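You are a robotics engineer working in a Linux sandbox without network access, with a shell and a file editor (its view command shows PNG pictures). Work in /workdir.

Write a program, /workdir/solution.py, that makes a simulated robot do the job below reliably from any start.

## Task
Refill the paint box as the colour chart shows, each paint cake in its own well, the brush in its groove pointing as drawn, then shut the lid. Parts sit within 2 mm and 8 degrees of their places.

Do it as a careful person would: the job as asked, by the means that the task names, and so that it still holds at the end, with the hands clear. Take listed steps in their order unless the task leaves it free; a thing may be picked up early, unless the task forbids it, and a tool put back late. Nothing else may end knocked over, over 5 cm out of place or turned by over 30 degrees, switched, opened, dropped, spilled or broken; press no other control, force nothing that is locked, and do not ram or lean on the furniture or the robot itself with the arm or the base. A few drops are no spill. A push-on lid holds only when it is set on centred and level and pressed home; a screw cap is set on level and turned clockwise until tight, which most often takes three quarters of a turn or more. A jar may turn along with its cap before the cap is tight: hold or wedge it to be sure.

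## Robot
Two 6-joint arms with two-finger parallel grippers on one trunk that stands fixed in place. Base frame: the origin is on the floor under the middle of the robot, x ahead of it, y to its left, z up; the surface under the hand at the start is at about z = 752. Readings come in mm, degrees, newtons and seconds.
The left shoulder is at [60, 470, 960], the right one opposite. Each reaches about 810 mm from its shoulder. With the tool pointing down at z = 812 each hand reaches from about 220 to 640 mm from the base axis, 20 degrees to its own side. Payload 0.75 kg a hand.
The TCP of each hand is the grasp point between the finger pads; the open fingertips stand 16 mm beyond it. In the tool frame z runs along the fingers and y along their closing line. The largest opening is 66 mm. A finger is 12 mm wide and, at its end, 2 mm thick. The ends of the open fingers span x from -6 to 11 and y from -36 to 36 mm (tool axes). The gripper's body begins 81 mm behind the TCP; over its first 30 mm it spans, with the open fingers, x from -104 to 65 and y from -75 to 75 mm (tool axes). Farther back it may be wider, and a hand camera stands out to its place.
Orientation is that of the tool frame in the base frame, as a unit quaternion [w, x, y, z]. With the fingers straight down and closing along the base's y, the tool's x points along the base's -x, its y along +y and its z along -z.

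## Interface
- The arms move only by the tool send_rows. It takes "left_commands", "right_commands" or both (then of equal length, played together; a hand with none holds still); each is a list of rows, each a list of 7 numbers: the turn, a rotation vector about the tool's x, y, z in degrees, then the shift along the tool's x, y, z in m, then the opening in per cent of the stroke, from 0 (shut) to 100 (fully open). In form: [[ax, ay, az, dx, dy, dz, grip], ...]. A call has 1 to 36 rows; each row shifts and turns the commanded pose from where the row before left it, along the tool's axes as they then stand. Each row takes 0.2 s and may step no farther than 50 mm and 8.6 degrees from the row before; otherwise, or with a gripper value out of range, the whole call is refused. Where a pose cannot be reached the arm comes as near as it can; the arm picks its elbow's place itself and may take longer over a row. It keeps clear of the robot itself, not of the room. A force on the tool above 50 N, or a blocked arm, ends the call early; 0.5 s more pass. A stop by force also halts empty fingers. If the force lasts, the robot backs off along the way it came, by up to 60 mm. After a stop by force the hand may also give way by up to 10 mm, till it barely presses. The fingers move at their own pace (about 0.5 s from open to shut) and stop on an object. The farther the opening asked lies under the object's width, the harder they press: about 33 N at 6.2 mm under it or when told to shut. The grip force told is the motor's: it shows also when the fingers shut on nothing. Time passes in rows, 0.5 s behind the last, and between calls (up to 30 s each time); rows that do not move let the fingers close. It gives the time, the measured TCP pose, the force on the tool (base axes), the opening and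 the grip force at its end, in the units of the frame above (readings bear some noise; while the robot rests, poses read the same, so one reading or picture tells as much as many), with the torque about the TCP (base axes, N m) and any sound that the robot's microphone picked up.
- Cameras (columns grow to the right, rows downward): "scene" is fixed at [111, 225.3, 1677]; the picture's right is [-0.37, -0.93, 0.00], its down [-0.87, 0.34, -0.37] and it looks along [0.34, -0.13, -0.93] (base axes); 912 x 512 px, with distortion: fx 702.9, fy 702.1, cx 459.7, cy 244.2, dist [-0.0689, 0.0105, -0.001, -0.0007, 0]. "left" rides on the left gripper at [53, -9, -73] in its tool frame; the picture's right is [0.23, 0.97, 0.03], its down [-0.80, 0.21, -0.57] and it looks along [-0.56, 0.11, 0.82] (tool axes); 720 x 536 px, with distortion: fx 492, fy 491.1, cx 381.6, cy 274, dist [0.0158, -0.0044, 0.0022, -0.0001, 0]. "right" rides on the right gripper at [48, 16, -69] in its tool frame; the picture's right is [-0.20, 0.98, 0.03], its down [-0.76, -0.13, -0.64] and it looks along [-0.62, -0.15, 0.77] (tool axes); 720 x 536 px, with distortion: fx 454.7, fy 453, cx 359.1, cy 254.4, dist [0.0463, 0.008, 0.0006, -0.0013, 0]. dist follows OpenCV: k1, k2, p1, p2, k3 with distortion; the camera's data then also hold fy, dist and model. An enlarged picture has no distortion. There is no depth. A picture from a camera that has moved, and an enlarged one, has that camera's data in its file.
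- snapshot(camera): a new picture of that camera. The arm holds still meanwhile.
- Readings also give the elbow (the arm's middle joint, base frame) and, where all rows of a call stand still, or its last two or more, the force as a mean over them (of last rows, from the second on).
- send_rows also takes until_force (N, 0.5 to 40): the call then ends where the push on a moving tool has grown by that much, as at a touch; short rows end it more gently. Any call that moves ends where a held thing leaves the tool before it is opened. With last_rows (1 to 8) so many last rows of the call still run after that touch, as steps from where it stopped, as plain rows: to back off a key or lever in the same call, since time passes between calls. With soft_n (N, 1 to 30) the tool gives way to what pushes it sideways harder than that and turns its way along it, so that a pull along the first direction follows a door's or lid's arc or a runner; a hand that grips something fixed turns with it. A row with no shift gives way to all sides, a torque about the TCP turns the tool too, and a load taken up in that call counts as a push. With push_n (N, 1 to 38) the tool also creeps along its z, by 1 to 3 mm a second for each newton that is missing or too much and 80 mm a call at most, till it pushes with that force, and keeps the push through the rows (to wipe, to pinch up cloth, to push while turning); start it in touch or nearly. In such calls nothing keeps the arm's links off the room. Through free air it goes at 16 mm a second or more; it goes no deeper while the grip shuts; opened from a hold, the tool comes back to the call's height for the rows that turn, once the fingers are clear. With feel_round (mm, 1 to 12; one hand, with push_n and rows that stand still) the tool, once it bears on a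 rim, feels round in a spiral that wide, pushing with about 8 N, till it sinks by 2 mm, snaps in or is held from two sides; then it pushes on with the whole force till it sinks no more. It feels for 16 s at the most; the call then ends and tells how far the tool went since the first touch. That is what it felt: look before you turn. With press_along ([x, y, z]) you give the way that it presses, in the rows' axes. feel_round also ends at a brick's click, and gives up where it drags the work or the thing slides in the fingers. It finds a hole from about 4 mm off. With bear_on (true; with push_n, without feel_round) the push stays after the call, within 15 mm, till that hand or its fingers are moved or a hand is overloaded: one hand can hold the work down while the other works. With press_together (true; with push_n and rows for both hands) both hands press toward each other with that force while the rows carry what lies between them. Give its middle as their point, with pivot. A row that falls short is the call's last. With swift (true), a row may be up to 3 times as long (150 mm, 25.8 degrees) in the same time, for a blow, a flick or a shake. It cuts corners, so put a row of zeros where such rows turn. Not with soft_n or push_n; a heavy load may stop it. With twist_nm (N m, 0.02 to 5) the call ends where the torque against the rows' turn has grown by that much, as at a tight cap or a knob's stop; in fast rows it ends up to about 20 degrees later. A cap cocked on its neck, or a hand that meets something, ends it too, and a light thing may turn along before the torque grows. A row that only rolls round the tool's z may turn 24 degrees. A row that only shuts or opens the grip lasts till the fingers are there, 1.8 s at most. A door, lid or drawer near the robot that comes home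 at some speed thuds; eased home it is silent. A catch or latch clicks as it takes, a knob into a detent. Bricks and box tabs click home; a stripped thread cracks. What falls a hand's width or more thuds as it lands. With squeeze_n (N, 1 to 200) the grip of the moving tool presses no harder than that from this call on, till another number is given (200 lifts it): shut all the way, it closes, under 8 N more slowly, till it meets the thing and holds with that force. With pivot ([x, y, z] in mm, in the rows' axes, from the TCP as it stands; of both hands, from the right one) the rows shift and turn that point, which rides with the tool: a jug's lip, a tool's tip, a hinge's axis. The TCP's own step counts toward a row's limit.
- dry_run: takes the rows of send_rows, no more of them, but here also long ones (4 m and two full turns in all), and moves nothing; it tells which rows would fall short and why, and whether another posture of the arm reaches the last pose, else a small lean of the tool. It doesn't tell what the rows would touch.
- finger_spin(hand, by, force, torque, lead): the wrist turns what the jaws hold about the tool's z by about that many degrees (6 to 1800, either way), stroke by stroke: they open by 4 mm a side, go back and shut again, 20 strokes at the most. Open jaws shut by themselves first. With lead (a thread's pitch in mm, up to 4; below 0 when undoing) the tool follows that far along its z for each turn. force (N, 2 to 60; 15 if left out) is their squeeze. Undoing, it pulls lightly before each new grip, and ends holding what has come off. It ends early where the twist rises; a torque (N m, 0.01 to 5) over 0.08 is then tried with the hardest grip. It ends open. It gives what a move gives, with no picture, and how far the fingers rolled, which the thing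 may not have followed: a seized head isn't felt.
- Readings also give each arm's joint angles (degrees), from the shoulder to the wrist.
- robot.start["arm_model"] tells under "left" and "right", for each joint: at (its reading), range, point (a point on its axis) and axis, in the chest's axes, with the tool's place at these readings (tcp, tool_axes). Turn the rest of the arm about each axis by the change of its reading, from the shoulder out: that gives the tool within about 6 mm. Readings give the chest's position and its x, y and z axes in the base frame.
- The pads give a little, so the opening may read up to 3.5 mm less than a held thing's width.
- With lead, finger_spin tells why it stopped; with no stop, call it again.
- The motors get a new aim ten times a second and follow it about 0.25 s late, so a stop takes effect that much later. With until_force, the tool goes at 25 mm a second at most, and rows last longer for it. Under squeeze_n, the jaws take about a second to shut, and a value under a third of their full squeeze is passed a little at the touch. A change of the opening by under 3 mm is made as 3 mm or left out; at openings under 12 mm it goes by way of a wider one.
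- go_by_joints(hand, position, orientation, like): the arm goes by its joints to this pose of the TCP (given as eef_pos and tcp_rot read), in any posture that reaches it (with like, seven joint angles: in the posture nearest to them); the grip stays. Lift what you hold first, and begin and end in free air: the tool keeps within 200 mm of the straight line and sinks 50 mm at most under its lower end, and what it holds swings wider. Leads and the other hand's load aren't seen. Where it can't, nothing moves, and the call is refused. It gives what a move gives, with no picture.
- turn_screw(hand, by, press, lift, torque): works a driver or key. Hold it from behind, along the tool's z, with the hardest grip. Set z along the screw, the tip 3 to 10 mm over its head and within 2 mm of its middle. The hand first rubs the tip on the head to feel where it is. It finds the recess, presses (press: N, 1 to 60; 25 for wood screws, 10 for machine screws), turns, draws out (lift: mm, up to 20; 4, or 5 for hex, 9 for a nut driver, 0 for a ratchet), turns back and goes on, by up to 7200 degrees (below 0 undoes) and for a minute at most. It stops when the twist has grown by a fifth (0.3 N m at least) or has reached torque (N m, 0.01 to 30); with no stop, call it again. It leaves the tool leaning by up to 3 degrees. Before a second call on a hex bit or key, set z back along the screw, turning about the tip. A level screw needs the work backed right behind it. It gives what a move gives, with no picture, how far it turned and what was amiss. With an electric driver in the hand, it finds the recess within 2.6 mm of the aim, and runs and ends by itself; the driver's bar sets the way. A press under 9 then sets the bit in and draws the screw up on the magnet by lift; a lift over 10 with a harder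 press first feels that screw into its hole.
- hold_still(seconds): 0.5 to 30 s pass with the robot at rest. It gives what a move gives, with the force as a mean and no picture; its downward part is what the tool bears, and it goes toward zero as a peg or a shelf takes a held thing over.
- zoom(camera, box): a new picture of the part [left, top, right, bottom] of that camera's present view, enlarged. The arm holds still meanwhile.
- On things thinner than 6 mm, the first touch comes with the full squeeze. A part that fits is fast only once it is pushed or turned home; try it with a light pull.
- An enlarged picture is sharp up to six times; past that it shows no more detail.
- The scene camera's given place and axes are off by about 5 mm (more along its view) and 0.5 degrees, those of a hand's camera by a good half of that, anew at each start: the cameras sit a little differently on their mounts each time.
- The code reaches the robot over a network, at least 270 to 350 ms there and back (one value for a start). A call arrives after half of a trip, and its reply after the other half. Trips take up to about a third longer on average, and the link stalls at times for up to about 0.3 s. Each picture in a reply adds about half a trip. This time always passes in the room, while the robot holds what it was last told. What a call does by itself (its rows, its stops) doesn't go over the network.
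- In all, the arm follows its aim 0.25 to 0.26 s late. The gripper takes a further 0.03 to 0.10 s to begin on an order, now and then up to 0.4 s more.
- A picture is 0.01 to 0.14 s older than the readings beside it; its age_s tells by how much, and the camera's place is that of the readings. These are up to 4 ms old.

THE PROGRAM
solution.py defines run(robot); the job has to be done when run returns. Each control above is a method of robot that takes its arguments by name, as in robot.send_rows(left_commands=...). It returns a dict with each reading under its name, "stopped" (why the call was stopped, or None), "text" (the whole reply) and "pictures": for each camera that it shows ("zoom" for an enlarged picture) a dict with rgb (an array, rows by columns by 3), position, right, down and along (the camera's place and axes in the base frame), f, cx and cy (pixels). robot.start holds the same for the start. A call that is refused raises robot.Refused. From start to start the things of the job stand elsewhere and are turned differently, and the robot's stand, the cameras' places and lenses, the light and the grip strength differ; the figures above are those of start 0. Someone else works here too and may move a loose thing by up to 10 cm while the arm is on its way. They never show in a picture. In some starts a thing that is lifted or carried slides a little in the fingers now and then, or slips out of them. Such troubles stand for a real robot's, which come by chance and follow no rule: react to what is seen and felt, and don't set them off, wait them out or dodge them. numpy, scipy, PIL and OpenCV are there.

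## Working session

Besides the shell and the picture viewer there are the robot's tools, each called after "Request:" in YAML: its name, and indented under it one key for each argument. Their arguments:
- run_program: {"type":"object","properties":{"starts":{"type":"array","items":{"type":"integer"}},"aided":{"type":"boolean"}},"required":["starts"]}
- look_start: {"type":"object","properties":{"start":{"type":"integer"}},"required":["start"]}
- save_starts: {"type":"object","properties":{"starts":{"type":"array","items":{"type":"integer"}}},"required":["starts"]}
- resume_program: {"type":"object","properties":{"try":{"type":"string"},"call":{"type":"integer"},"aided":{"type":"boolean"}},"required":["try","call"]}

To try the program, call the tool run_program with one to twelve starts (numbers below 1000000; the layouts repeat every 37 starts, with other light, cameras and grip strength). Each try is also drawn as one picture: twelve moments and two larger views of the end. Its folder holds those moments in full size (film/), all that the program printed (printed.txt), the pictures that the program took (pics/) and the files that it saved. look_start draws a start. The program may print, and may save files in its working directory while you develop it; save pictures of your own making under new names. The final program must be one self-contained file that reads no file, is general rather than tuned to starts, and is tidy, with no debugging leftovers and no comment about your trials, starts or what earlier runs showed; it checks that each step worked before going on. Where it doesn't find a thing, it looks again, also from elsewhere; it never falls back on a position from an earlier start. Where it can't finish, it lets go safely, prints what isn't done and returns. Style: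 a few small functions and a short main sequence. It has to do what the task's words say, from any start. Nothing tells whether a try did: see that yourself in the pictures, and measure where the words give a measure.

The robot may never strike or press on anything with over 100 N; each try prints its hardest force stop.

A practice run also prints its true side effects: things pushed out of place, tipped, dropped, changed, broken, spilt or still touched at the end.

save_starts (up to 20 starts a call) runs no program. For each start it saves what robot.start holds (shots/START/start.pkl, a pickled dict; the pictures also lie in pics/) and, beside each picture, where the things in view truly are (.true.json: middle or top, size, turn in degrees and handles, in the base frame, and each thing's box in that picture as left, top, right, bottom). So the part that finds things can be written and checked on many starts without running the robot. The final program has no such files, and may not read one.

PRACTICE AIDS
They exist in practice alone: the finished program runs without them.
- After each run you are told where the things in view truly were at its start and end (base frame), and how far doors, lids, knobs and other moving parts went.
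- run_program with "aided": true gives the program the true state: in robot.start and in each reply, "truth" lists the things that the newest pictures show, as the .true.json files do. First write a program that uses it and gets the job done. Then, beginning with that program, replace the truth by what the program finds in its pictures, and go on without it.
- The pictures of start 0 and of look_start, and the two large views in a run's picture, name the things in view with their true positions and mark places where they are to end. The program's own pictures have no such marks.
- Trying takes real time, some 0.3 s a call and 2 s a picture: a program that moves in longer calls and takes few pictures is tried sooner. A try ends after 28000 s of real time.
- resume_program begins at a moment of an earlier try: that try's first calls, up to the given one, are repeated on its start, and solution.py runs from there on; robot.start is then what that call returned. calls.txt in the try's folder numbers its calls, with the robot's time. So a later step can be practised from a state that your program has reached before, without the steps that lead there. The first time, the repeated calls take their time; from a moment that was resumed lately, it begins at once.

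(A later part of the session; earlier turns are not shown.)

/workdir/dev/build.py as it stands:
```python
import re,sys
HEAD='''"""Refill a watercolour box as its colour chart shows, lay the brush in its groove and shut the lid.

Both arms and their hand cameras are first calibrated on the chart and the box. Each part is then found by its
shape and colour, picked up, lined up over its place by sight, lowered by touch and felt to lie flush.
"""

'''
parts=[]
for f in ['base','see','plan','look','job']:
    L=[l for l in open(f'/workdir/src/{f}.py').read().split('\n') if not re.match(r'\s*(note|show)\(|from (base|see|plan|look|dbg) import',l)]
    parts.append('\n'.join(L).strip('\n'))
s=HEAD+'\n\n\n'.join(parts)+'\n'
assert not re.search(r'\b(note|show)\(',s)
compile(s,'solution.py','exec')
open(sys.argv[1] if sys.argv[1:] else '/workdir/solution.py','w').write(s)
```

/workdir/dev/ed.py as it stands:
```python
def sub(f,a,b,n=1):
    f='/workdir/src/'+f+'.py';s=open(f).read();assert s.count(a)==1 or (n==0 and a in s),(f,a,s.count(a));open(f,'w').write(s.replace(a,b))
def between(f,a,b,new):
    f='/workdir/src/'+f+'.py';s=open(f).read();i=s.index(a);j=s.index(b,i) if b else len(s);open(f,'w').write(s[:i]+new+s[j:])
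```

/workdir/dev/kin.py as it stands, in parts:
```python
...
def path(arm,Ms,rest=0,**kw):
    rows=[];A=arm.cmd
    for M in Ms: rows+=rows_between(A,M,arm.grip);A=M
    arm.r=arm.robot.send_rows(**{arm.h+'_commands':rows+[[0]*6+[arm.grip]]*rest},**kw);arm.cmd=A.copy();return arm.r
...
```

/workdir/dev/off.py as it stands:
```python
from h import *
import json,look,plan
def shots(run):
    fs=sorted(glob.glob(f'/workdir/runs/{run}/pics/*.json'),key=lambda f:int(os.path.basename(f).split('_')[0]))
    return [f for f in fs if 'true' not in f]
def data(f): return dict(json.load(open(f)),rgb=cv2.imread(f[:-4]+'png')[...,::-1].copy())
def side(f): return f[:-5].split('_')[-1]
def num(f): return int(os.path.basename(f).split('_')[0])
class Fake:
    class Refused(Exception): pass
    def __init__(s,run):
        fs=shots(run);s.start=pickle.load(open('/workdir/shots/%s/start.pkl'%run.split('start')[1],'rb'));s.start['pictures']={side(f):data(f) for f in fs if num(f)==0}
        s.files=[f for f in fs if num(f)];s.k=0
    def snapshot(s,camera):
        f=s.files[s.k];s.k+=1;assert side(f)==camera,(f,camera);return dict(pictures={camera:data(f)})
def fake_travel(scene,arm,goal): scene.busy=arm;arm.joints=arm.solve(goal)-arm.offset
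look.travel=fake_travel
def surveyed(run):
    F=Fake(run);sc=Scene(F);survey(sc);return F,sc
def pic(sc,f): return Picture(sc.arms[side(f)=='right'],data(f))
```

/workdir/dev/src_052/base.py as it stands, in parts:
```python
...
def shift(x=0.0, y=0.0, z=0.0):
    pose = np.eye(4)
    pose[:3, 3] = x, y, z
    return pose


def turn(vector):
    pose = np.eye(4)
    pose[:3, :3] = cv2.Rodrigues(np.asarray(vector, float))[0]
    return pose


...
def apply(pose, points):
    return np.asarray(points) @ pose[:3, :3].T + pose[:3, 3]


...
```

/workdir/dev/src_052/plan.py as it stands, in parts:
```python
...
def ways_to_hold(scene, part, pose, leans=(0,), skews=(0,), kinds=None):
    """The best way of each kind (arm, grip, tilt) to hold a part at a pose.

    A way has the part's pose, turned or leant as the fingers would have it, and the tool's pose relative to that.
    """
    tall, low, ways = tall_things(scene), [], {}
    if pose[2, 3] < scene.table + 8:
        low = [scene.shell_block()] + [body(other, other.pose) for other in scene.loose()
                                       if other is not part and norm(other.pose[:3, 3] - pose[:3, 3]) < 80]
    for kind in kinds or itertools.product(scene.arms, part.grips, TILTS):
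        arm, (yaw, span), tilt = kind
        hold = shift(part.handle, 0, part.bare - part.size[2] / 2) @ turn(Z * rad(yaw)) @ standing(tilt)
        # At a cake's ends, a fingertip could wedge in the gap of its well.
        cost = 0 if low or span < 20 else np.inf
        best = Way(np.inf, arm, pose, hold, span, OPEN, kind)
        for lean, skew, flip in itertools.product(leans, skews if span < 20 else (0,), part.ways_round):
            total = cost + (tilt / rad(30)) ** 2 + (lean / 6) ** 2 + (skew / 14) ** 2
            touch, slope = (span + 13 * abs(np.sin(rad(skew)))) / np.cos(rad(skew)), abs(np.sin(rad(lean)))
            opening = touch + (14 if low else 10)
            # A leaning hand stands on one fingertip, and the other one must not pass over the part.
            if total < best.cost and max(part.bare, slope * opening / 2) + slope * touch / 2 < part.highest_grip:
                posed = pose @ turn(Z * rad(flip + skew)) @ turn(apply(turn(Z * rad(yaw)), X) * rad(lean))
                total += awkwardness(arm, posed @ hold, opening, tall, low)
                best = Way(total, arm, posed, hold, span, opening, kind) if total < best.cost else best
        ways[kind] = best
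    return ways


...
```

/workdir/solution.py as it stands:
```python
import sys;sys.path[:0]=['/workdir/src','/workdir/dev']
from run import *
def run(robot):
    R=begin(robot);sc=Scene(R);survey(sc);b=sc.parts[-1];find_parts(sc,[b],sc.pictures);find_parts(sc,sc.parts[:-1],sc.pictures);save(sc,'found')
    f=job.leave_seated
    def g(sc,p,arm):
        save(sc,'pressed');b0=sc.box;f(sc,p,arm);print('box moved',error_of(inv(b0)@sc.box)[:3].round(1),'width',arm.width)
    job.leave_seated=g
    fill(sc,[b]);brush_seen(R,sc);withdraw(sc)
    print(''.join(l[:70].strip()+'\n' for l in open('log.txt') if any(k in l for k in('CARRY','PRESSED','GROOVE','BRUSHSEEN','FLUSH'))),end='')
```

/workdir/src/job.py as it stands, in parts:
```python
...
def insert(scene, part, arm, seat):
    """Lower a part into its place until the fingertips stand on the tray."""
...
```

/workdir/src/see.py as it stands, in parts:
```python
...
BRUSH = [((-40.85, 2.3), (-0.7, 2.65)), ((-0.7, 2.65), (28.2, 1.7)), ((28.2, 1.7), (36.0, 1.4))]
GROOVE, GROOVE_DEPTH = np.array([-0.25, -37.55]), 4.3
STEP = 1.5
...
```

```bash
cd /workdir && python - <<'E'
import sys;sys.path.insert(0,'dev')
from ed import *
sub('plan','''                posed = pose @ turn(Z * rad(flip + skew)) @ turn(apply(turn(Z * rad(yaw)), X) * rad(lean))
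''','''                turned = turn(Z * rad(flip + skew)) @ turn(apply(turn(Z * rad(yaw)), X) * rad(lean))
                posed = pose @ shift(part.handle) @ turned @ shift(-part.handle)
''')
sub('see','np.array([-0.25, -37.55])','np.array([-0.9, -37.55])')
E
cat solution.py | head -3; cat dev/run.py; cat dev/verify.py
```

```text
import sys;sys.path[:0]=['/workdir/src','/workdir/dev']
from run import *
def run(robot):
import sys,os,pickle,time,traceback,copy,glob
import rec,dbg,job,numpy as np
from job import *
N=['white','yellow','scarlet','crimson','bright blue','dark blue','light green','dark green','ochre','light brown','dark brown','black']
NAMES=[n+' paint cake' for n in N]+['pocket paintbrush']
def begin(robot):
    R=rec.Rec(robot);dbg.R=R;dbg.LOG=open('log.txt','w');return R
def save(sc,tag):
    keep=[(a.robot,a.reply) for a in sc.arms];P=getattr(sc,'pictures',[]);sc.pictures=[];rb=getattr(sc,'robot',None);sc.robot=None
    for a in sc.arms: a.robot=a.reply=None
    pickle.dump(sc,open(f'scene_{tag}.pkl','wb'));sc.pictures=P;sc.robot=rb
    for a,(r,q) in zip(sc.arms,keep): a.robot,a.reply=r,q
    dbg.note('SAVED',tag)
def load(R,f):
    sc=pickle.load(open('/workdir/runs/'+f,'rb'));sc.robot=R
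    for a in sc.arms:
        a.robot=R
        if len(a.trim)==3: a.trim=np.array([a.trim[2]+a.trim[0],a.trim[2]-a.trim[0]])/2
        if a.side+'_joint angles' in R.start: a.read(R.start)
        else: a.read(R.hold_still(seconds=0.5))
    return sc
def truth(R):
    return {t['name']:t for t in R.last.get('truth',[])}
def seated(R,sc,i):
    T=truth(R);b=T.get('watercolour paint box');c=T.get(NAMES[i])
    if not(b and c): return 'unseen'
    B=shift(*b['centre'][:2],b['foot_top_z'][0])@turn(Z*rad(b['yaw']-180))@shift(y=3.2*sc.scale)
    return dbg.fmt(apply(inv(B),c['centre'])-[*sc.parts[i].seat[:2,3],0])+' yaw %d tilt %d box %s %d'%((c['yaw']-b['yaw']+90)%180-90,c['tilt'],b['centre'],b['yaw'])
def start_no(): return int(os.getcwd().split('start')[-1])
def oblique(sc):
    arm=nearest_arm(sc,sc.box[:3,3]);arm.opening=66;earlier=[]
    for d in (170,170,170,170):
        pose=viewpoint(sc,arm,sc.box[:3,3],d,earlier,slant=50)
        if pose is not None: travel(sc,arm,pose);earlier.append(pose);p=arm.look();follow_box(sc,p);show('check',p)
def hooks(R):
    def wrap_(name,before=None,after=None):
        f=getattr(job,name)
        def g(*a,**k):
            if before: before(*a)
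            r=f(*a,**k)
            if after: after(*a)
            return r
        setattr(job,name,g)
    def mark(sc,tag): R.hold_still(seconds=.5);save(sc,tag)
    wrap_('fill',lambda sc,ps:mark(sc,'found' if len(ps)>1 else 'cakes'))
    wrap_('carry',lambda sc,p:save(sc,str(R.n)),lambda sc,p:p.done and dbg.note('RESULT',p.name,seated(R,sc,sc.parts.index(p))))
    wrap_('shut_lid',lambda sc:(brush_seen(R,sc),mark(sc,'full')))

def brush_seen(R,sc):
    b=sc.parts[-1];arm=sc.busy;arm.opening=66;earlier=[];out=[]
    for k in range(2):
        pose=viewpoint(sc,arm,apply(sc.box,(0,-20,0)),170,earlier,slant=25)
        if pose is None: continue
        travel(sc,arm,pose);earlier.append(pose);p=arm.look();follow_box(sc,p)
        q,m,_=fit_part(b,p,sc.box@shift(z=-b.size[2]/2-1.5)@b.seat,9,.7);out.append((inv(sc.box)@q)[:3,3]/sc.scale);show('final',p,(q,outline(b,p,q)),scene=sc)
    dbg.note('BRUSHSEEN',*out)
from off import *
for m in(look,see,base): m.note=lambda *a:None
ims=[]
for d in sorted(sum([glob.glob(f'/workdir/runs/{r}*') for r in sys.argv[1:]],[])):
    run=os.path.basename(d)
    if os.path.exists(d+'/surveyed.pkl'): sc=pickle.load(open(d+'/surveyed.pkl','rb'))
    else:
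        F,sc=surveyed(run);sc.pictures=[]
        for a in sc.arms: a.robot=a.reply=None
        pickle.dump(sc,open(d+'/surveyed.pkl','wb'))
    sc.well_colours=np.array([.9*p.colour for p in sc.parts[:12]]);best=None;b0=sc.box
    for f in shots(run)[::-1][:7]:
        p=pic(sc,f);u,b,m,mi=search_box(sc,p,levelled(b0),(420,380),range(-40,41,8))
        if m>.3 and u<.2 and (best is None or m>best[0]+.15): best=(m,p,b,f)
    if best is None: print(run,'no picture');continue
    m,p,sc.box,f=best;follow_box(sc,p);B=sc.parts[-1];p.hidden[:]=0;p.image.cache_clear()
    q,mm,_=fit_part(B,p,sc.box@shift(z=-B.size[2]/2-1.5)@B.seat,6,.7);e=error_of(inv(sc.box@shift(*B.seat[:3,3]))@q@inv(turn(rotation_of(B.seat))))
    C=np.array([error_of(inv(sc.box@c.seat)@fit_part(c,p,sc.box@shift(z=-c.size[2]-.7)@c.seat,1.6,.3)[0]) for c in sc.parts[:12]])
    print(run,num(f),'box match %.2f'%m,'brush dx %.1f dy %.1f yaw %.1f'%tuple(e[[0,1,5]]),'cakes max dx %.1f dy %.1f yaw %.1f'%tuple(abs(C[:,[0,1,5]]).max(0)))
    im=bgr(p.flat(sc.box@shift(y=-4),np.array([150.1,102.1])*sc.scale,.3*sc.scale)[::-1]);cv2.putText(im,run[9:],(3,15),0,.6,(0,0,255),2);ims.append(im)
ims+=[0*ims[0]]*(-len(ims)%3);cv2.imwrite('/workdir/v.png',np.vstack([np.hstack(ims[i:i+3]) for i in range(0,len(ims),3)]))
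```

Request:
run_program:
  starts: [438,401,417,420]
  aided: true

```text
start 438: the program ran to its end; ended at 300 s after 124 calls; force stops 0; side effects: none; picture: runs/056_start438/film.png
truly, at the start (base frame, mm): watercolour paint box middle [458.0, 267.0, 767.0], turned 173.0 degrees; light green paint cake middle [412.0, -82.0, 762.0], turned -70.0 degrees; white paint cake middle [570.0, -109.0, 762.0], turned 179.0 degrees; dark green paint cake middle [478.0, -144.0, 762.0], turned -92.0 degrees; yellow paint cake middle [484.0, 104.0, 762.0], turned 4.0 degrees; ochre paint cake middle [490.0, -41.0, 762.0], turned 47.0 degrees; scarlet paint cake middle [407.0, 66.0, 762.0], turned 147.0 degrees; light brown paint cake middle [537.0, 49.0, 762.0], turned 98.0 degrees; crimson paint cake middle [424.0, -131.0, 762.0], turned -113.0 degrees; dark brown paint cake middle [448.0, 31.0, 762.0], turned -8.0 degrees; bright blue paint cake middle [491.0, -90.0, 762.0], turned 77.0 degrees; black paint cake middle [534.0, -95.0, 762.0], turned -151.0 degrees; dark blue paint cake middle [564.0, -45.0, 762.0], turned 123.0 degrees; paint box lid middle [468.0, 341.0, 814.0], turned to 122.0 degrees (shut 0.0, open 122.0); colour chart middle [672.0, 198.0, 893.0], turned -89.0 degrees
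truly, at the end (base frame, mm): watercolour paint box middle [458.0, 249.0, 767.0], turned 172.0 degrees; light green paint cake middle [412.0, -82.0, 762.0], turned -70.0 degrees; white paint cake middle [570.0, -109.0, 762.0], turned 179.0 degrees; dark green paint cake middle [478.0, -144.0, 762.0], turned -92.0 degrees; yellow paint cake middle [484.0, 104.0, 762.0], turned 4.0 degrees; ochre paint cake middle [490.0, -41.0, 762.0], turned 47.0 degrees; scarlet paint cake middle [407.0, 66.0, 762.0], turned 147.0 degrees; light brown paint cake middle [537.0, 49.0, 762.0], turned 98.0 degrees; crimson paint cake middle [424.0, -131.0, 762.0], turned -113.0 degrees; dark brown paint cake middle [448.0, 31.0, 762.0], turned -8.0 degrees; bright blue paint cake middle [491.0, -90.0, 762.0], turned 77.0 degrees; black paint cake middle [534.0, -95.0, 762.0], turned -151.0 degrees; dark blue paint cake middle [564.0, -45.0, 762.0], turned 123.0 degrees; pocket paintbrush middle [452.0, 215.0, 772.0], turned 172.0 degrees; paint box lid middle [468.0, 324.0, 814.0], turned to 122.0 degrees (shut 0.0, open 122.0)
truly, parts that move: paint box lid turns from 0 (shut) to 122 (open) degrees: 122 at the start, 122 to 122 on the way, 122 at the end
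box moved [ 0.20 -1.50  0.30] width 8.1
59 CARRY the brush inf left 5.42 -40.00 True [0.00 -0.00 0.00] inf inf
90 CARRY the brush 0.00 left 5.42 0.00 True [0.00 0.00 -0.00] 0.00 0.0
112   PRESSED [-0.04 -0.65 -3.20] -0.06 0.58 [-0.01 -0.23]
117   GROOVE [0.04 0.93 0.05 -0.00 0.00 -0.17] 0.34
122 BRUSHSEEN [-0.18 -38.13 -1.72] [-0.24 -38.12 -1.29]

start 401: the program ran to its end; ended at 325 s after 138 calls; force stops 0; side effects: none; picture: runs/056_start401/film.png
truly, at the start (base frame, mm): watercolour paint box middle [458.0, 267.0, 767.0], turned 173.0 degrees; light green paint cake middle [412.0, -82.0, 762.0], turned -70.0 degrees; white paint cake middle [570.0, -109.0, 762.0], turned 179.0 degrees; dark green paint cake middle [478.0, -144.0, 762.0], turned -92.0 degrees; yellow paint cake middle [484.0, 104.0, 762.0], turned 4.0 degrees; ochre paint cake middle [490.0, -41.0, 762.0], turned 47.0 degrees; scarlet paint cake middle [407.0, 66.0, 762.0], turned 147.0 degrees; light brown paint cake middle [537.0, 49.0, 762.0], turned 98.0 degrees; crimson paint cake middle [424.0, -131.0, 762.0], turned -113.0 degrees; dark brown paint cake middle [448.0, 31.0, 762.0], turned -8.0 degrees; bright blue paint cake middle [491.0, -90.0, 762.0], turned 77.0 degrees; black paint cake middle [534.0, -95.0, 762.0], turned -151.0 degrees; dark blue paint cake middle [564.0, -45.0, 762.0], turned 123.0 degrees; pocket paintbrush middle [471.0, 375.0, 760.0], turned 179.0 degrees; paint box lid middle [468.0, 341.0, 814.0], turned to 122.0 degrees (shut 0.0, open 122.0); colour chart middle [672.0, 198.0, 893.0], turned -89.0 degrees
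truly, at the end (base frame, mm): watercolour paint box middle [460.0, 253.0, 767.0], turned 173.0 degrees; light green paint cake middle [412.0, -82.0, 762.0], turned -70.0 degrees; white paint cake middle [570.0, -109.0, 762.0], turned 179.0 degrees; dark green paint cake middle [478.0, -144.0, 762.0], turned -92.0 degrees; ochre paint cake middle [490.0, -41.0, 762.0], turned 47.0 degrees; crimson paint cake middle [424.0, -131.0, 762.0], turned -113.0 degrees; bright blue paint cake middle [491.0, -90.0, 762.0], turned 77.0 degrees; black paint cake middle [534.0, -95.0, 762.0], turned -151.0 degrees; dark blue paint cake middle [564.0, -45.0, 762.0], turned 123.0 degrees; pocket paintbrush middle [456.0, 219.0, 772.0], turned 173.0 degrees; paint box lid middle [469.0, 327.0, 814.0], turned to 122.0 degrees (shut 0.0, open 122.0)
truly, parts that move: paint box lid turns from 0 (shut) to 122 (open) degrees: 122 at the start, 122 to 122 on the way, 122 at the end
box moved [-0.50 -2.20  0.60] width 8.0
68 CARRY the brush inf left 5.43 -40.00 True [0.00 -0.00 0.00] inf inf
99 CARRY the brush 0.00 left 5.43 0.00 True [0.00 0.00 0.00] 0.00 0.00
126   PRESSED [0.34 0.05 -2.87] -0.20 0.42 [0.12 0.02]
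131   GROOVE [-0.47 -1.20 -0.04 -0.00 -0.00 -1.05] 0.34
136 BRUSHSEEN [0.32 -37.22 -1.29] [0.25 -36.81 -1.05]

start 417: the program ran to its end; ended at 223 s after 98 calls; force stops 0; side effects: none; picture: runs/056_start417/film.png
truly, at the start (base frame, mm): watercolour paint box middle [539.0, 110.0, 757.0], turned -114.0 degrees; light green paint cake middle [492.0, -142.0, 752.0], turned 54.0 degrees; white paint cake middle [377.0, -154.0, 752.0], turned 12.0 degrees; dark green paint cake middle [431.0, -56.0, 752.0], turned 174.0 degrees; yellow paint cake middle [495.0, -99.0, 752.0], turned 24.0 degrees; ochre paint cake middle [517.0, -207.0, 752.0], turned -59.0 degrees; scarlet paint cake middle [471.0, -41.0, 752.0], turned 152.0 degrees; light brown paint cake middle [360.0, -207.0, 752.0], turned 174.0 degrees; crimson paint cake middle [469.0, -218.0, 752.0], turned -107.0 degrees; dark brown paint cake middle [447.0, -114.0, 752.0], turned 88.0 degrees; bright blue paint cake middle [518.0, -44.0, 752.0], turned 104.0 degrees; black paint cake middle [415.0, -213.0, 752.0], turned 45.0 degrees; dark blue paint cake middle [516.0, -281.0, 752.0], turned -86.0 degrees; pocket paintbrush middle [537.0, 235.0, 751.0], turned 147.0 degrees; paint box lid middle [472.0, 139.0, 803.0], turned to 122.0 degrees (shut 0.0, open 122.0)
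truly, at the end (base frame, mm): watercolour paint box middle [537.0, 111.0, 757.0], turned -113.0 degrees; light green paint cake middle [492.0, -142.0, 752.0], turned 54.0 degrees; white paint cake middle [377.0, -154.0, 752.0], turned 12.0 degrees; dark green paint cake middle [431.0, -56.0, 752.0], turned 174.0 degrees; yellow paint cake middle [495.0, -99.0, 752.0], turned 24.0 degrees; ochre paint cake middle [517.0, -207.0, 752.0], turned -59.0 degrees; scarlet paint cake middle [471.0, -41.0, 752.0], turned 152.0 degrees; light brown paint cake middle [360.0, -207.0, 752.0], turned 174.0 degrees; crimson paint cake middle [469.0, -218.0, 752.0], turned -107.0 degrees; dark brown paint cake middle [447.0, -114.0, 752.0], turned 88.0 degrees; bright blue paint cake middle [518.0, -44.0, 752.0], turned 104.0 degrees; black paint cake middle [415.0, -213.0, 752.0], turned 45.0 degrees; dark blue paint cake middle [516.0, -281.0, 752.0], turned -86.0 degrees; pocket paintbrush middle [568.0, 96.0, 762.0], turned -114.0 degrees; sponge middle [593.0, -447.0, 767.0]; rinsing bowl middle [597.0, -602.0, 778.0], turned -62.0 degrees
truly, parts that move: paint box lid turns from 0 (shut) to 122 (open) degrees: 122 at the start, 122 to 122 on the way, 122 at the end
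box moved [-0.00  3.70  0.40] width 9.9
66 CARRY the brush 5.04 left 5.28 0.00 True [0.00 -0.00 -0.00] 0.00 5.
87   PRESSED [-0.11 -0.31 -2.08] 0.16 0.35 [-0.04 -0.11]
92   GROOVE [-0.00 -0.30 -0.08 0.00 -0.00 -0.87] 0.42
97 BRUSHSEEN [-1.04 -37.33 -2.23] [-1.29 -38.05 -1.95]

start 420: the program ran to its end; ended at 239 s after 109 calls; force stops 0; side effects: none; picture: runs/056_start420/film.png
truly, at the start (base frame, mm): watercolour paint box middle [388.0, 144.0, 762.0], turned -159.0 degrees; light green paint cake middle [504.0, -155.0, 757.0], turned 10.0 degrees; white paint cake middle [453.0, 37.0, 757.0], turned 92.0 degrees; dark green paint cake middle [379.0, -228.0, 757.0], turned 81.0 degrees; yellow paint cake middle [342.0, -97.0, 757.0], turned 163.0 degrees; ochre paint cake middle [371.0, -59.0, 757.0], turned 33.0 degrees; scarlet paint cake middle [372.0, 9.0, 757.0], turned -59.0 degrees; light brown paint cake middle [332.0, 24.0, 757.0], turned 156.0 degrees; crimson paint cake middle [377.0, -154.0, 757.0], turned -149.0 degrees; dark brown paint cake middle [468.0, -137.0, 757.0], turned 178.0 degrees; bright blue paint cake middle [496.0, -93.0, 757.0], turned 48.0 degrees; black paint cake middle [422.0, -164.0, 757.0], turned -158.0 degrees; dark blue paint cake middle [334.0, -46.0, 757.0], turned 17.0 degrees; pocket paintbrush middle [407.0, 357.0, 755.0], turned 32.0 degrees; paint box lid middle [363.0, 210.0, 806.0], turned to 122.0 degrees (shut 0.0, open 122.0); colour chart middle [592.0, 146.0, 888.0], turned -87.0 degrees
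truly, at the end (base frame, mm): watercolour paint box middle [390.0, 142.0, 762.0], turned -159.0 degrees; light green paint cake middle [504.0, -155.0, 757.0], turned 10.0 degrees; white paint cake middle [453.0, 37.0, 757.0], turned 92.0 degrees; dark green paint cake middle [379.0, -228.0, 757.0], turned 81.0 degrees; yellow paint cake middle [342.0, -97.0, 757.0], turned 163.0 degrees; ochre paint cake middle [371.0, -59.0, 757.0], turned 33.0 degrees; scarlet paint cake middle [372.0, 9.0, 757.0], turned -59.0 degrees; light brown paint cake middle [332.0, 24.0, 757.0], turned 156.0 degrees; crimson paint cake middle [377.0, -154.0, 757.0], turned -149.0 degrees; dark brown paint cake middle [468.0, -137.0, 757.0], turned 178.0 degrees; bright blue paint cake middle [496.0, -93.0, 757.0], turned 48.0 degrees; black paint cake middle [422.0, -164.0, 757.0], turned -158.0 degrees; dark blue paint cake middle [334.0, -46.0, 757.0], turned 17.0 degrees; pocket paintbrush middle [401.0, 112.0, 766.0], turned -159.0 degrees; paint box lid middle [364.0, 208.0, 806.0], turned to 122.0 degrees (shut 0.0, open 122.0); rinsing bowl middle [604.0, -465.0, 785.0], turned -89.0 degrees
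truly, parts that move: paint box lid turns from 0 (shut) to 122 (open) degrees: 122 at the start, 122 to 122 on the way, 122 at the end
box moved [ 0.20 -0.60 -0.20] width 9.2
66 CARRY the brush 0.00 left 5.12 0.00 True [0.00 -0.00 0.00] 0.00 0.0
93   PRESSED [-0.59 0.37 -2.64] 0.30 0.41 [-0.21 0.13]
98   PRESSED [0.04 -0.83 -2.74] 0.03 0.41 [-0.19 -0.16]
103   GROOVE [0.52 0.94 0.01 -0.00 0.00 1.07] 0.17
108 BRUSHSEEN [-0.45 -37.71 -1.54] [-0.32 -37.47 -1.52]
```

```bash
cd /workdir && python dev/build.py && cp solution.py dev/solution_057.py && cp -r src dev/src_057 && wc -l solution.py
```

```text
1598 solution.py
```

Request:
run_program:
  starts: [475,456,457,445,458,459,460,461]

```text
start 475: the program ran to its end; ended at 1693 s after 827 calls; force stops 0; side effects: none; picture: runs/057_start475/film.png
truly, at the start (base frame, mm): watercolour paint box middle [458.0, 267.0, 767.0], turned 173.0 degrees; light green paint cake middle [412.0, -82.0, 762.0], turned -70.0 degrees; white paint cake middle [570.0, -109.0, 762.0], turned 179.0 degrees; dark green paint cake middle [478.0, -144.0, 762.0], turned -92.0 degrees; yellow paint cake middle [484.0, 104.0, 762.0], turned 4.0 degrees; ochre paint cake middle [490.0, -41.0, 762.0], turned 47.0 degrees; scarlet paint cake middle [407.0, 66.0, 762.0], turned 147.0 degrees; light brown paint cake middle [537.0, 49.0, 762.0], turned 98.0 degrees; crimson paint cake middle [424.0, -131.0, 762.0], turned -113.0 degrees; dark brown paint cake middle [448.0, 31.0, 762.0], turned -8.0 degrees; bright blue paint cake middle [491.0, -90.0, 762.0], turned 77.0 degrees; black paint cake middle [534.0, -95.0, 762.0], turned -151.0 degrees; dark blue paint cake middle [564.0, -45.0, 762.0],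 turned 123.0 degrees; pocket paintbrush middle [471.0, 375.0, 760.0], turned 179.0 degrees; paint box lid middle [468.0, 341.0, 814.0], turned to 122.0 degrees (shut 0.0, open 122.0); colour chart middle [672.0, 198.0, 893.0], turned -89.0 degrees
truly, at the end (base frame, mm): watercolour paint box middle [456.0, 256.0, 767.0], turned 173.0 degrees; paint box lid middle [456.0, 254.0, 780.0], turned to -0.0 degrees (shut 0.0, open 122.0)
truly, parts that move: paint box lid turns from 0 (shut) to 122 (open) degrees: 122 at the start, -0 to 122 on the way, -0 at the end
Trying again: paint cake 1 is not where it was

start 456: the program ran to its end; ended at 1630 s after 816 calls; force stops 0; side effects: none; picture: runs/057_start456/film.png
truly, at the start (base frame, mm): watercolour paint box middle [483.0, 65.0, 758.0], turned 43.0 degrees; light green paint cake middle [546.0, -97.0, 753.0], turned 169.0 degrees; white paint cake middle [374.0, -227.0, 753.0], turned -145.0 degrees; dark green paint cake middle [410.0, -114.0, 753.0], turned -62.0 degrees; yellow paint cake middle [434.0, -147.0, 753.0], turned 89.0 degrees; ochre paint cake middle [496.0, -73.0, 753.0], turned 121.0 degrees; scarlet paint cake middle [531.0, -129.0, 753.0], turned 73.0 degrees; light brown paint cake middle [425.0, -24.0, 753.0], turned -21.0 degrees; crimson paint cake middle [475.0, -263.0, 753.0], turned 85.0 degrees; dark brown paint cake middle [511.0, -280.0, 753.0], turned -4.0 degrees; bright blue paint cake middle [376.0, -174.0, 753.0], turned -158.0 degrees; black paint cake middle [511.0, -220.0, 753.0], turned 48.0 degrees; dark blue paint cake middle [482.0, -118.0, 753.0], turned 175.0 degrees; pocket paintbrush middle [461.0, 221.0, 752.0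], turned 60.0 degrees; paint box lid middle [531.0, 13.0, 802.0], turned to 122.0 degrees (shut 0.0, open 122.0); colour chart middle [678.0, 35.0, 885.0], turned -100.0 degrees
truly, at the end (base frame, mm): watercolour paint box middle [482.0, 63.0, 758.0], turned 44.0 degrees; rinsing bowl middle [571.0, -514.0, 781.0], turned -63.0 degrees; sponge middle [636.0, -379.0, 767.0]
truly, parts that move: paint box lid turns from 0 (shut) to 122 (open) degrees: 122 at the start, -0 to 122 on the way, -0 at the end
Trying again: paint cake 2 is not where it was

start 457: the program ran to its end; ended at 1285 s after 671 calls; force stops 0; side effects: none; picture: runs/057_start457/film.png
truly, at the start (base frame, mm): watercolour paint box middle [388.0, 144.0, 762.0], turned -159.0 degrees; light green paint cake middle [504.0, -155.0, 757.0], turned 10.0 degrees; white paint cake middle [453.0, 37.0, 757.0], turned 92.0 degrees; dark green paint cake middle [379.0, -228.0, 757.0], turned 81.0 degrees; yellow paint cake middle [342.0, -97.0, 757.0], turned 163.0 degrees; ochre paint cake middle [371.0, -59.0, 757.0], turned 33.0 degrees; scarlet paint cake middle [372.0, 9.0, 757.0], turned -59.0 degrees; light brown paint cake middle [332.0, 24.0, 757.0], turned 156.0 degrees; crimson paint cake middle [377.0, -154.0, 757.0], turned -149.0 degrees; dark brown paint cake middle [468.0, -137.0, 757.0], turned 178.0 degrees; bright blue paint cake middle [496.0, -93.0, 757.0], turned 48.0 degrees; black paint cake middle [422.0, -164.0, 757.0], turned -158.0 degrees; dark blue paint cake middle [334.0, -46.0, 757.0], turned 17.0 degrees; pocket paintbrush middle [407.0, 357.0, 755.0], turned 32.0 degrees; paint box lid middle [363.0, 210.0, 806.0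], turned to 122.0 degrees (shut 0.0, open 122.0); colour chart middle [591.0, 146.0, 888.0], turned -87.0 degrees
truly, at the end (base frame, mm): watercolour paint box middle [390.0, 141.0, 762.0], turned -161.0 degrees; rinsing bowl middle [604.0, -465.0, 785.0], turned -89.0 degrees; bauble card middle [593.0, 547.0, 754.0], turned -79.0 degrees; felt pen middle [632.0, 394.0, 761.0], turned -89.0 degrees; paint box lid middle [391.0, 139.0, 774.0], turned to -0.0 degrees (shut 0.0, open 122.0); pencil middle [649.0, 442.0, 758.0], turned -12.0 degrees; plain gift card middle [582.0, 669.0, 754.0], turned -91.0 degrees
truly, parts that move: paint box lid turns from 0 (shut) to 122 (open) degrees: 122 at the start, -0 to 122 on the way, -0 at the end

start 445: the program ran to its end; ended at 1479 s after 749 calls; force stops 0; side effects: none; picture: runs/057_start445/film.png
truly, at the start (base frame, mm): watercolour paint box middle [348.0, 253.0, 752.0], turned 26.0 degrees; light green paint cake middle [350.0, 42.0, 746.0], turned 107.0 degrees; white paint cake middle [395.0, -15.0, 746.0], turned 70.0 degrees; dark green paint cake middle [449.0, -70.0, 746.0], turned -45.0 degrees; yellow paint cake middle [389.0, 80.0, 746.0], turned -27.0 degrees; ochre paint cake middle [451.0, 62.0, 746.0], turned 38.0 degrees; scarlet paint cake middle [514.0, 13.0, 746.0], turned -50.0 degrees; light brown paint cake middle [465.0, -6.0, 746.0], turned -17.0 degrees; crimson paint cake middle [403.0, -111.0, 746.0], turned 178.0 degrees; dark brown paint cake middle [539.0, -39.0, 746.0], turned 32.0 degrees; bright blue paint cake middle [500.0, -116.0, 746.0], turned 105.0 degrees; black paint cake middle [506.0, 51.0, 746.0], turned 143.0 degrees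; dark blue paint cake middle [344.0, 101.0, 746.0], turned -128.0 degrees; pocket paintbrush middle [287.0, 490.0, 745.0], turned 147.0 degrees; paint box lid middle [382.0, 183.0, 801.0], turned to 122.0 degrees (shut 0.0, open 122.0); colour chart middle [573.0, 259.0, 878.0], turned -75.0 degrees
truly, at the end (base frame, mm): watercolour paint box middle [338.0, 241.0, 752.0], turned 26.0 degrees; paint box lid middle [337.0, 243.0, 766.0], turned to -0.0 degrees (shut 0.0, open 122.0); colour chart middle [573.0, 259.0, 878.0], turned -75.0 degrees; bauble card middle [504.0, 667.0, 743.0], turned -63.0 degrees; pencil middle [580.0, 566.0, 747.0], turned 2.0 degrees; plain gift card middle [427.0, 754.0, 743.0], turned -123.0 degrees
truly, parts that move: paint box lid turns from 0 (shut) to 122 (open) degrees: 122 at the start, -0 to 122 on the way, -0 at the end

start 458: the program ran to its end; ended at 1773 s after 873 calls; force stops 0; side effects: none; picture: runs/057_start458/film.png
truly, at the start (base frame, mm): watercolour paint box middle [516.0, 85.0, 766.0], turned 78.0 degrees; light green paint cake middle [377.0, -221.0, 761.0], turned -42.0 degrees; white paint cake middle [530.0, -113.0, 761.0], turned 124.0 degrees; dark green paint cake middle [431.0, -64.0, 761.0], turned 32.0 degrees; yellow paint cake middle [410.0, -131.0, 761.0], turned 39.0 degrees; ochre paint cake middle [464.0, -133.0, 761.0], turned -167.0 degrees; scarlet paint cake middle [483.0, -93.0, 761.0], turned 61.0 degrees; light brown paint cake middle [485.0, -175.0, 761.0], turned 162.0 degrees; crimson paint cake middle [534.0, -262.0, 761.0], turned -99.0 degrees; dark brown paint cake middle [442.0, -226.0, 761.0], turned 90.0 degrees; bright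 blue paint cake middle [559.0, -55.0, 761.0], turned -151.0 degrees; black paint cake middle [472.0, -40.0, 761.0], turned 90.0 degrees; dark blue paint cake middle [422.0, -185.0, 761.0], turned 3.0 degrees; pocket paintbrush middle [627.0, 265.0, 760.0], turned -165.0 degrees; paint box lid middle [589.0, 70.0, 812.0], turned to 122.0 degrees (shut 0.0, open 122.0); sponge middle [582.0, -403.0, 775.0]
truly, at the end (base frame, mm): watercolour paint box middle [521.0, 80.0, 766.0], turned 78.0 degrees; sponge middle [582.0, -403.0, 775.0]; rinsing bowl middle [579.0, -602.0, 785.0], turned -129.0 degrees
truly, parts that move: paint box lid turns from 0 (shut) to 122 (open) degrees: 122 at the start, -0 to 122 on the way, -0 at the end
Trying again: paint cake 3 is not where it was

start 459: the program ran to its end; ended at 1272 s after 670 calls; force stops 0; side effects: none; picture: runs/057_start459/film.png
truly, at the start (base frame, mm): watercolour paint box middle [331.0, 146.0, 748.0], turned 147.0 degrees; light green paint cake middle [341.0, -88.0, 744.0], turned -128.0 degrees; white paint cake middle [360.0, -182.0, 744.0], turned 52.0 degrees; dark green paint cake middle [326.0, -201.0, 744.0], turned -166.0 degrees; yellow paint cake middle [229.0, -57.0, 744.0], turned -108.0 degrees; ochre paint cake middle [304.0, -163.0, 744.0], turned 160.0 degrees; scarlet paint cake middle [316.0, -47.0, 744.0], turned -12.0 degrees; light brown paint cake middle [261.0, 8.0, 744.0], turned -14.0 degrees; crimson paint cake middle [342.0, -122.0, 744.0], turned 62.0 degrees; dark brown paint cake middle [383.0, -27.0, 744.0], turned -18.0 degrees; bright blue paint cake middle [236.0, 65.0, 744.0], turned -137.0 degrees; black paint cake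 middle [296.0, 18.0, 744.0], turned -2.0 degrees; dark blue paint cake middle [341.0, 14.0, 744.0], turned -22.0 degrees; pocket paintbrush middle [266.0, 357.0, 742.0], turned 82.0 degrees; paint box lid middle [369.0, 205.0, 792.0], turned to 122.0 degrees (shut 0.0, open 122.0); colour chart middle [515.0, 129.0, 875.0], turned -96.0 degrees
truly, at the end (base frame, mm): watercolour paint box middle [331.0, 144.0, 748.0], turned 148.0 degrees; rinsing bowl middle [480.0, -499.0, 772.0], turned -114.0 degrees; sponge middle [522.0, -364.0, 758.0]; bauble card middle [570.0, 528.0, 741.0], turned -131.0 degrees; felt pen middle [594.0, 367.0, 748.0], turned -98.0 degrees; paint box lid middle [330.0, 142.0, 761.0], turned to -0.0 degrees (shut 0.0, open 122.0); pencil middle [617.0, 395.0, 745.0], turned -3.0 degrees; rubber stamp middle [664.0, 478.0, 779.0], turned -108.0 degrees; colour chart middle [515.0, 129.0, 875.0], turned -96.0 degrees
truly, parts that move: paint box lid turns from 0 (shut) to 122 (open) degrees: 122 at the start, -0 to 122 on the way, -0 at the end

start 460: the program ran to its end; ended at 1201 s after 643 calls; force stops 0; side effects: none; picture: runs/057_start460/film.png
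truly, at the start (base frame, mm): watercolour paint box middle [432.0, 39.0, 767.0], turned -178.0 degrees; light green paint cake middle [374.0, -145.0, 761.0], turned 133.0 degrees; white paint cake middle [384.0, -71.0, 761.0], turned -116.0 degrees; dark green paint cake middle [439.0, -256.0, 761.0], turned 59.0 degrees; yellow paint cake middle [347.0, -103.0, 761.0], turned -121.0 degrees; ochre paint cake middle [382.0, -257.0, 761.0], turned 85.0 degrees; scarlet paint cake middle [431.0, -205.0, 761.0], turned -22.0 degrees; light brown paint cake middle [321.0, -149.0, 761.0], turned -62.0 degrees; crimson paint cake middle [387.0, -184.0, 761.0], turned 131.0 degrees; dark brown paint cake middle [428.0, -163.0, 761.0], turned 106.0 degrees; bright blue paint cake middle [451.0, -51.0, 761.0], turned 40.0 degrees; black paint cake middle [437.0, -90.0, 761.0], turned 83.0 degrees; dark blue paint cake middle [484.0, -225.0, 761.0], turned 18.0 degrees; pocket paintbrush middle [480.0, 246.0, 760.0], turned 155.0 degrees; paint box lid middle [429.0, 115.0, 814.0], turned to 122.0 degrees (shut 0.0, open 122.0); colour chart middle [638.0, 41.0, 893.0], turned -102.0 degrees
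truly, at the end (base frame, mm): watercolour paint box middle [442.0, 54.0, 767.0], turned -179.0 degrees; rinsing bowl middle [560.0, -572.0, 789.0], turned -94.0 degrees; sponge middle [605.0, -361.0, 775.0]
truly, parts that move: paint box lid turns from 0 (shut) to 122 (open) degrees: 122 at the start, -0 to 122 on the way, -0 at the end

start 461: the program ran to its end; ended at 1435 s after 732 calls; force stops 0; side effects: none; picture: runs/057_start461/film.png
truly, at the start (base frame, mm): watercolour paint box middle [442.0, 141.0, 764.0], turned -103.0 degrees; light green paint cake middle [446.0, 17.0, 758.0], turned -26.0 degrees; white paint cake middle [410.0, -76.0, 758.0], turned 117.0 degrees; dark green paint cake middle [450.0, -156.0, 758.0], turned 75.0 degrees; yellow paint cake middle [402.0, -16.0, 758.0], turned -14.0 degrees; ochre paint cake middle [318.0, -182.0, 758.0], turned 16.0 degrees; scarlet paint cake middle [469.0, -39.0, 758.0], turned 129.0 degrees; light brown paint cake middle [369.0, -18.0, 758.0], turned 159.0 degrees; crimson paint cake middle [457.0, -91.0, 758.0], turned 37.0 degrees; dark brown paint cake middle [333.0, -133.0, 758.0], turned -20.0 degrees; bright blue paint cake middle [499.0, 17.0, 758.0], turned -72.0 degrees; black paint cake middle [397.0, 33.0, 758.0], turned -162.0 degrees; dark blue paint cake middle [344.0, -64.0, 758.0], turned 112.0 degrees; pocket paintbrush middle [521.0, 339.0, 757.0], turned 88.0 degrees; paint box lid middle [363.0, 158.0, 814.0], turned to 122.0 degrees (shut 0.0, open 122.0); colour chart middle [638.0, 135.0, 890.0], turned -99.0 degrees
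truly, at the end (base frame, mm): watercolour paint box middle [446.0, 137.0, 764.0], turned -103.0 degrees; rinsing bowl middle [530.0, -490.0, 785.0], turned -85.0 degrees; paint box lid middle [449.0, 136.0, 778.0], turned to -0.0 degrees (shut 0.0, open 122.0)
truly, parts that move: paint box lid turns from 0 (shut) to 122 (open) degrees: 122 at the start, -0 to 122 on the way, -0 at the end
```

Request:
save_starts:
  starts: [475,456,457,445,458,459,460,461]

```text
shots/475: start.pkl, pics/000_scene.true.json, pics/000_right.true.json, pics/000_left.true.json
shots/456: start.pkl, pics/000_scene.true.json, pics/000_right.true.json, pics/000_left.true.json
shots/457: start.pkl, pics/000_scene.true.json, pics/000_right.true.json, pics/000_left.true.json
shots/445: start.pkl, pics/000_scene.true.json, pics/000_right.true.json, pics/000_left.true.json
shots/458: start.pkl, pics/000_scene.true.json, pics/000_right.true.json, pics/000_left.true.json
shots/459: start.pkl, pics/000_scene.true.json, pics/000_right.true.json, pics/000_left.true.json
shots/460: start.pkl, pics/000_scene.true.json, pics/000_right.true.json, pics/000_left.true.json
shots/461: start.pkl, pics/000_scene.true.json, pics/000_right.true.json, pics/000_left.true.json
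```

```bash
cd /workdir && timeout 570 python dev/verify.py 057 2>&1 | tail -12
```

```text
057_start445 789 box match 0.87 brush dx 1.9 dy -0.1 yaw 0.5 cakes max dx 2.0 dy 2.0 yaw 3.0
057_start456 856 box match 0.87 brush dx 0.2 dy 0.6 yaw 0.3 cakes max dx 2.3 dy 2.0 yaw 0.4
057_start457 709 box match 0.89 brush dx 0.4 dy -0.7 yaw -0.4 cakes max dx 2.2 dy 2.2 yaw 0.7
057_start458 915 box match 0.96 brush dx 1.8 dy 0.6 yaw -1.7 cakes max dx 1.9 dy 1.5 yaw 0.6
057_start459 708 box match 0.90 brush dx 0.4 dy -0.7 yaw -0.2 cakes max dx 0.9 dy 2.0 yaw 5.2
057_start460 679 box match 0.98 brush dx 0.9 dy -0.6 yaw 0.7 cakes max dx 2.4 dy 1.9 yaw 0.5
057_start461 772 box match 0.93 brush dx 0.3 dy -0.6 yaw 0.2 cakes max dx 2.3 dy 1.5 yaw 0.8
057_start475 871 box match 0.89 brush dx -0.3 dy -0.1 yaw -0.4 cakes max dx 1.8 dy 2.1 yaw 0.4
```

View /workdir/v.png

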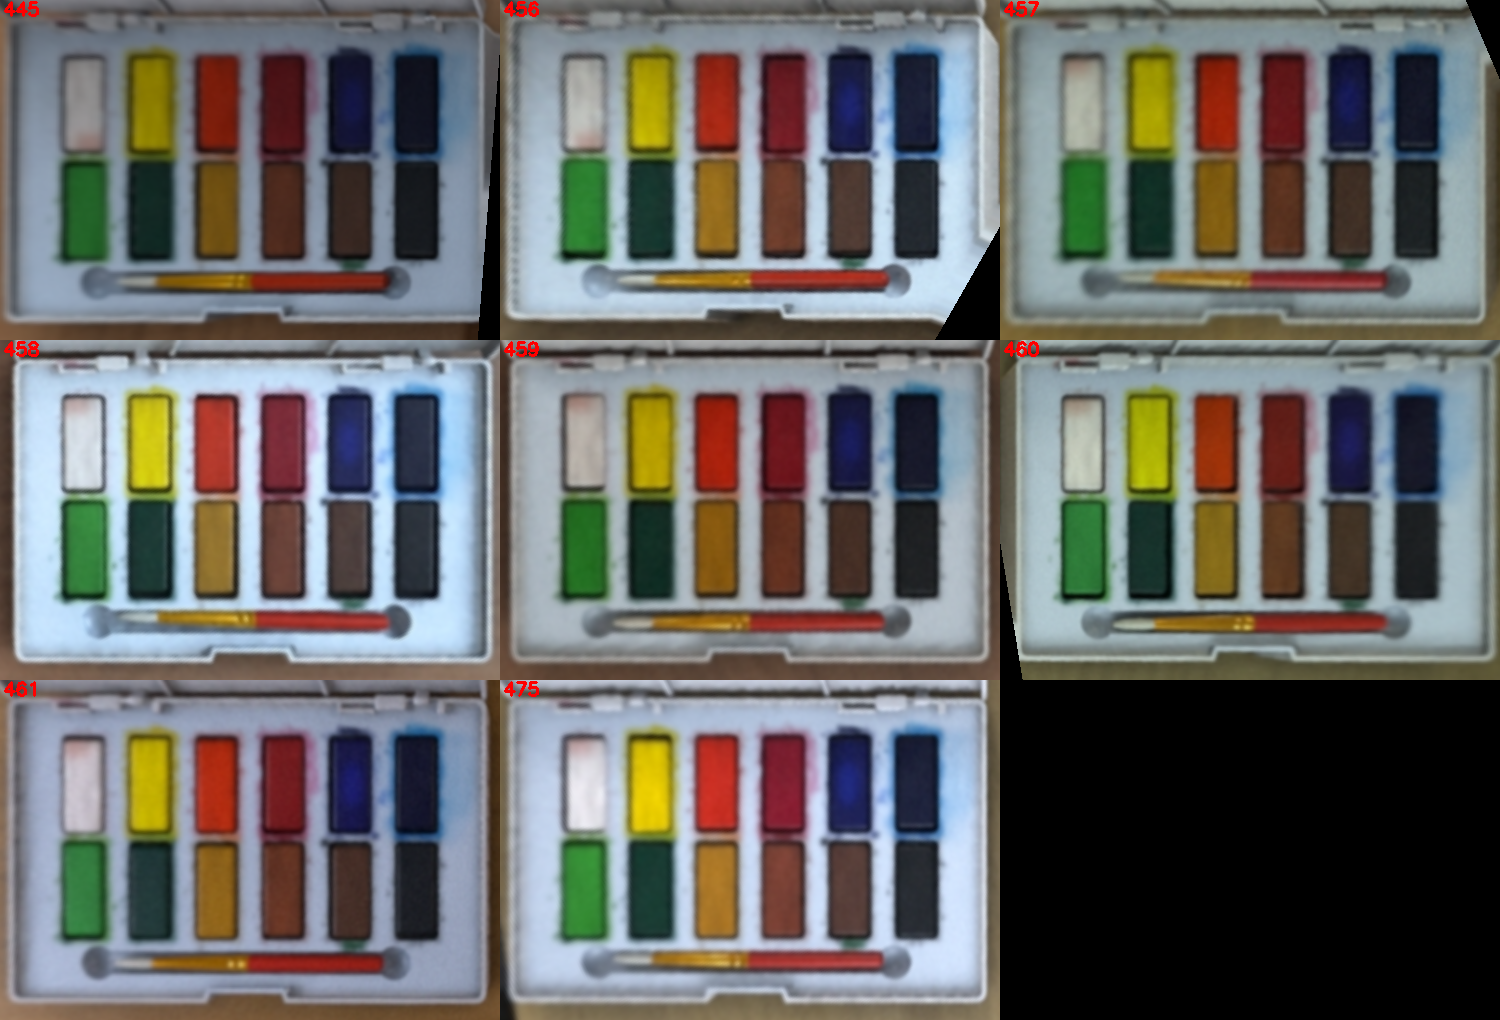

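```bash
cd /workdir && cat dev/vbrush.py dev/vrel.py dev/off.py
```

```text
from off import *
for m in(look,see,base): m.note=lambda *a:None
ims=[]
for d in sorted(sum([glob.glob(f'/workdir/runs/{r}*') for r in sys.argv[1:]],[])):
    run=os.path.basename(d)
    if not os.path.exists(d+'/surveyed.pkl'): continue
    sc=pickle.load(open(d+'/surveyed.pkl','rb'))
    sc.well_colours=np.array([.9*p.colour for p in sc.parts[:12]]);B=sc.parts[-1];row=[];out=[]
    for f in shots(run)[::-1][:7]:
        p=pic(sc,f)
        if not row:
            u,b,m,mi=search_box(sc,p,levelled(sc.box),(420,380),range(-40,41,8))
            if not(m>.3 and u<.2): continue
            sc.box=b
        if not follow_box(sc,p): sc.box=p.fit(sc.box, WELL_EDGES * sc.scale, (4, 2, 1, 0.6), (1, 1, 5, 20, 20, 20))[0]
        p.hidden[:]=0;p.image.cache_clear()
        q,mm,_=fit_part(B,p,sc.box@shift(z=-GROOVE_DEPTH)@B.seat,6,.3);e=error_of(inv(sc.box@shift(*B.seat[:3,3]))@q@inv(turn(rotation_of(B.seat))))
        out.append('%d: %.1f %.1f %.1f m%.2f'%(num(f),*e[[0,1,5]],mm))
        im=bgr(p.flat(sc.box@shift(0,-37*sc.scale,-1),np.array([120.1,24.1])*sc.scale,.2*sc.scale)[::-1]);cv2.putText(im,run[9:]+' %d'%num(f),(3,15),0,.5,(0,0,255),1);row.append(im)
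        if len(row)==3: break
    print(run,' | '.join(out))
    if row: ims.append(np.hstack(row+[0*row[0]]*(3-len(row))))
cv2.imwrite('/workdir/v.png',np.vstack(ims))
from off import *
for m in(look,see,base): m.note=lambda *a:None
ims=[]
for arg in sys.argv[1:]:
    run,after=arg.split(':');after=int(after)
    sc=pickle.load(open(f'/workdir/runs/{run}/surveyed.pkl','rb'));sc.well_colours=np.array([.9*p.colour for p in sc.parts[:12]]);B=sc.parts[-1]
    fs=[f for f in shots(run) if num(f)<=after][-3:][::-1];row=[];out=[]
    for f,w,z in zip(fs,(66,12.5,4),(-4.3,-4.3,0.)):
        sc.arms[side(f)=='right'].width=w;p=pic(sc,f)
        if w==66: sc.box=search_box(sc,p,levelled(sc.box),(420,380),range(-40,41,8))[1]
        b0=sc.box;ok=follow_box(sc,p)
        q,mm,_=fit_part(B,p,sc.box@shift(z=z)@B.seat,4,.05);e=error_of(inv(sc.box@shift(*B.seat[:3,3]))@q@inv(turn(rotation_of(B.seat))))
        out.append('x %.1f y %.1f m%.2f'%(e[0],e[1],mm))
        p.hidden[:]=0;p.image.cache_clear()
        im=bgr(p.flat(sc.box@shift(0,-37.5*sc.scale,z+2.65),np.array([110.1,12.1])*sc.scale,.1*sc.scale)[::-1]);cv2.putText(im,run[9:]+' %d'%num(f),(3,15),0,.5,(0,0,255),1)
        for x in (40.85,.7,-28.2): u=int(550+10*(x+B.seat[0,3]));cv2.line(im,(u,0),(u,25),(0,255,0));cv2.line(im,(u,95),(u,120),(0,255,0))
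        row.append(im[:120,:1100])
    print(run,' | '.join(out),'box moved',-error_of(inv(b0)@sc.box)[[0,1,5]],'tool z',(inv(sc.box)@p.tool)[:2,2],'cam x %.0f'%(inv(sc.box)@p.pose)[0,3]);ims.append(np.vstack(row[1:]))
n=(len(ims)+1)//2;ims+=[0*ims[0]]*(2*n-len(ims))
cv2.imwrite('/workdir/v.png',cv2.resize(np.hstack([np.vstack(ims[:n]),np.vstack(ims[n:])]),None,fx=.8,fy=.8,interpolation=cv2.INTER_AREA))
from h import *
import json,look,plan
def shots(run):
    fs=sorted(glob.glob(f'/workdir/runs/{run}/pics/*.json'),key=lambda f:int(os.path.basename(f).split('_')[0]))
    return [f for f in fs if 'true' not in f]
def data(f): return dict(json.load(open(f)),rgb=cv2.imread(f[:-4]+'png')[...,::-1].copy())
def side(f): return f[:-5].split('_')[-1]
def num(f): return int(os.path.basename(f).split('_')[0])
class Fake:
    class Refused(Exception): pass
    def __init__(s,run):
        fs=shots(run);s.start=pickle.load(open('/workdir/shots/%s/start.pkl'%run.split('start')[1],'rb'));s.start['pictures']={side(f):data(f) for f in fs if num(f)==0}
        s.files=[f for f in fs if num(f)];s.k=0
    def snapshot(s,camera):
        f=s.files[s.k];s.k+=1;assert side(f)==camera,(f,camera);return dict(pictures={camera:data(f)})
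def fake_travel(scene,arm,goal): scene.busy=arm;arm.joints=arm.solve(goal)-arm.offset
look.travel=fake_travel
def surveyed(run):
    F=Fake(run);sc=Scene(F);survey(sc);return F,sc
def pic(sc,f): return Picture(sc.arms[side(f)=='right'],data(f))
```

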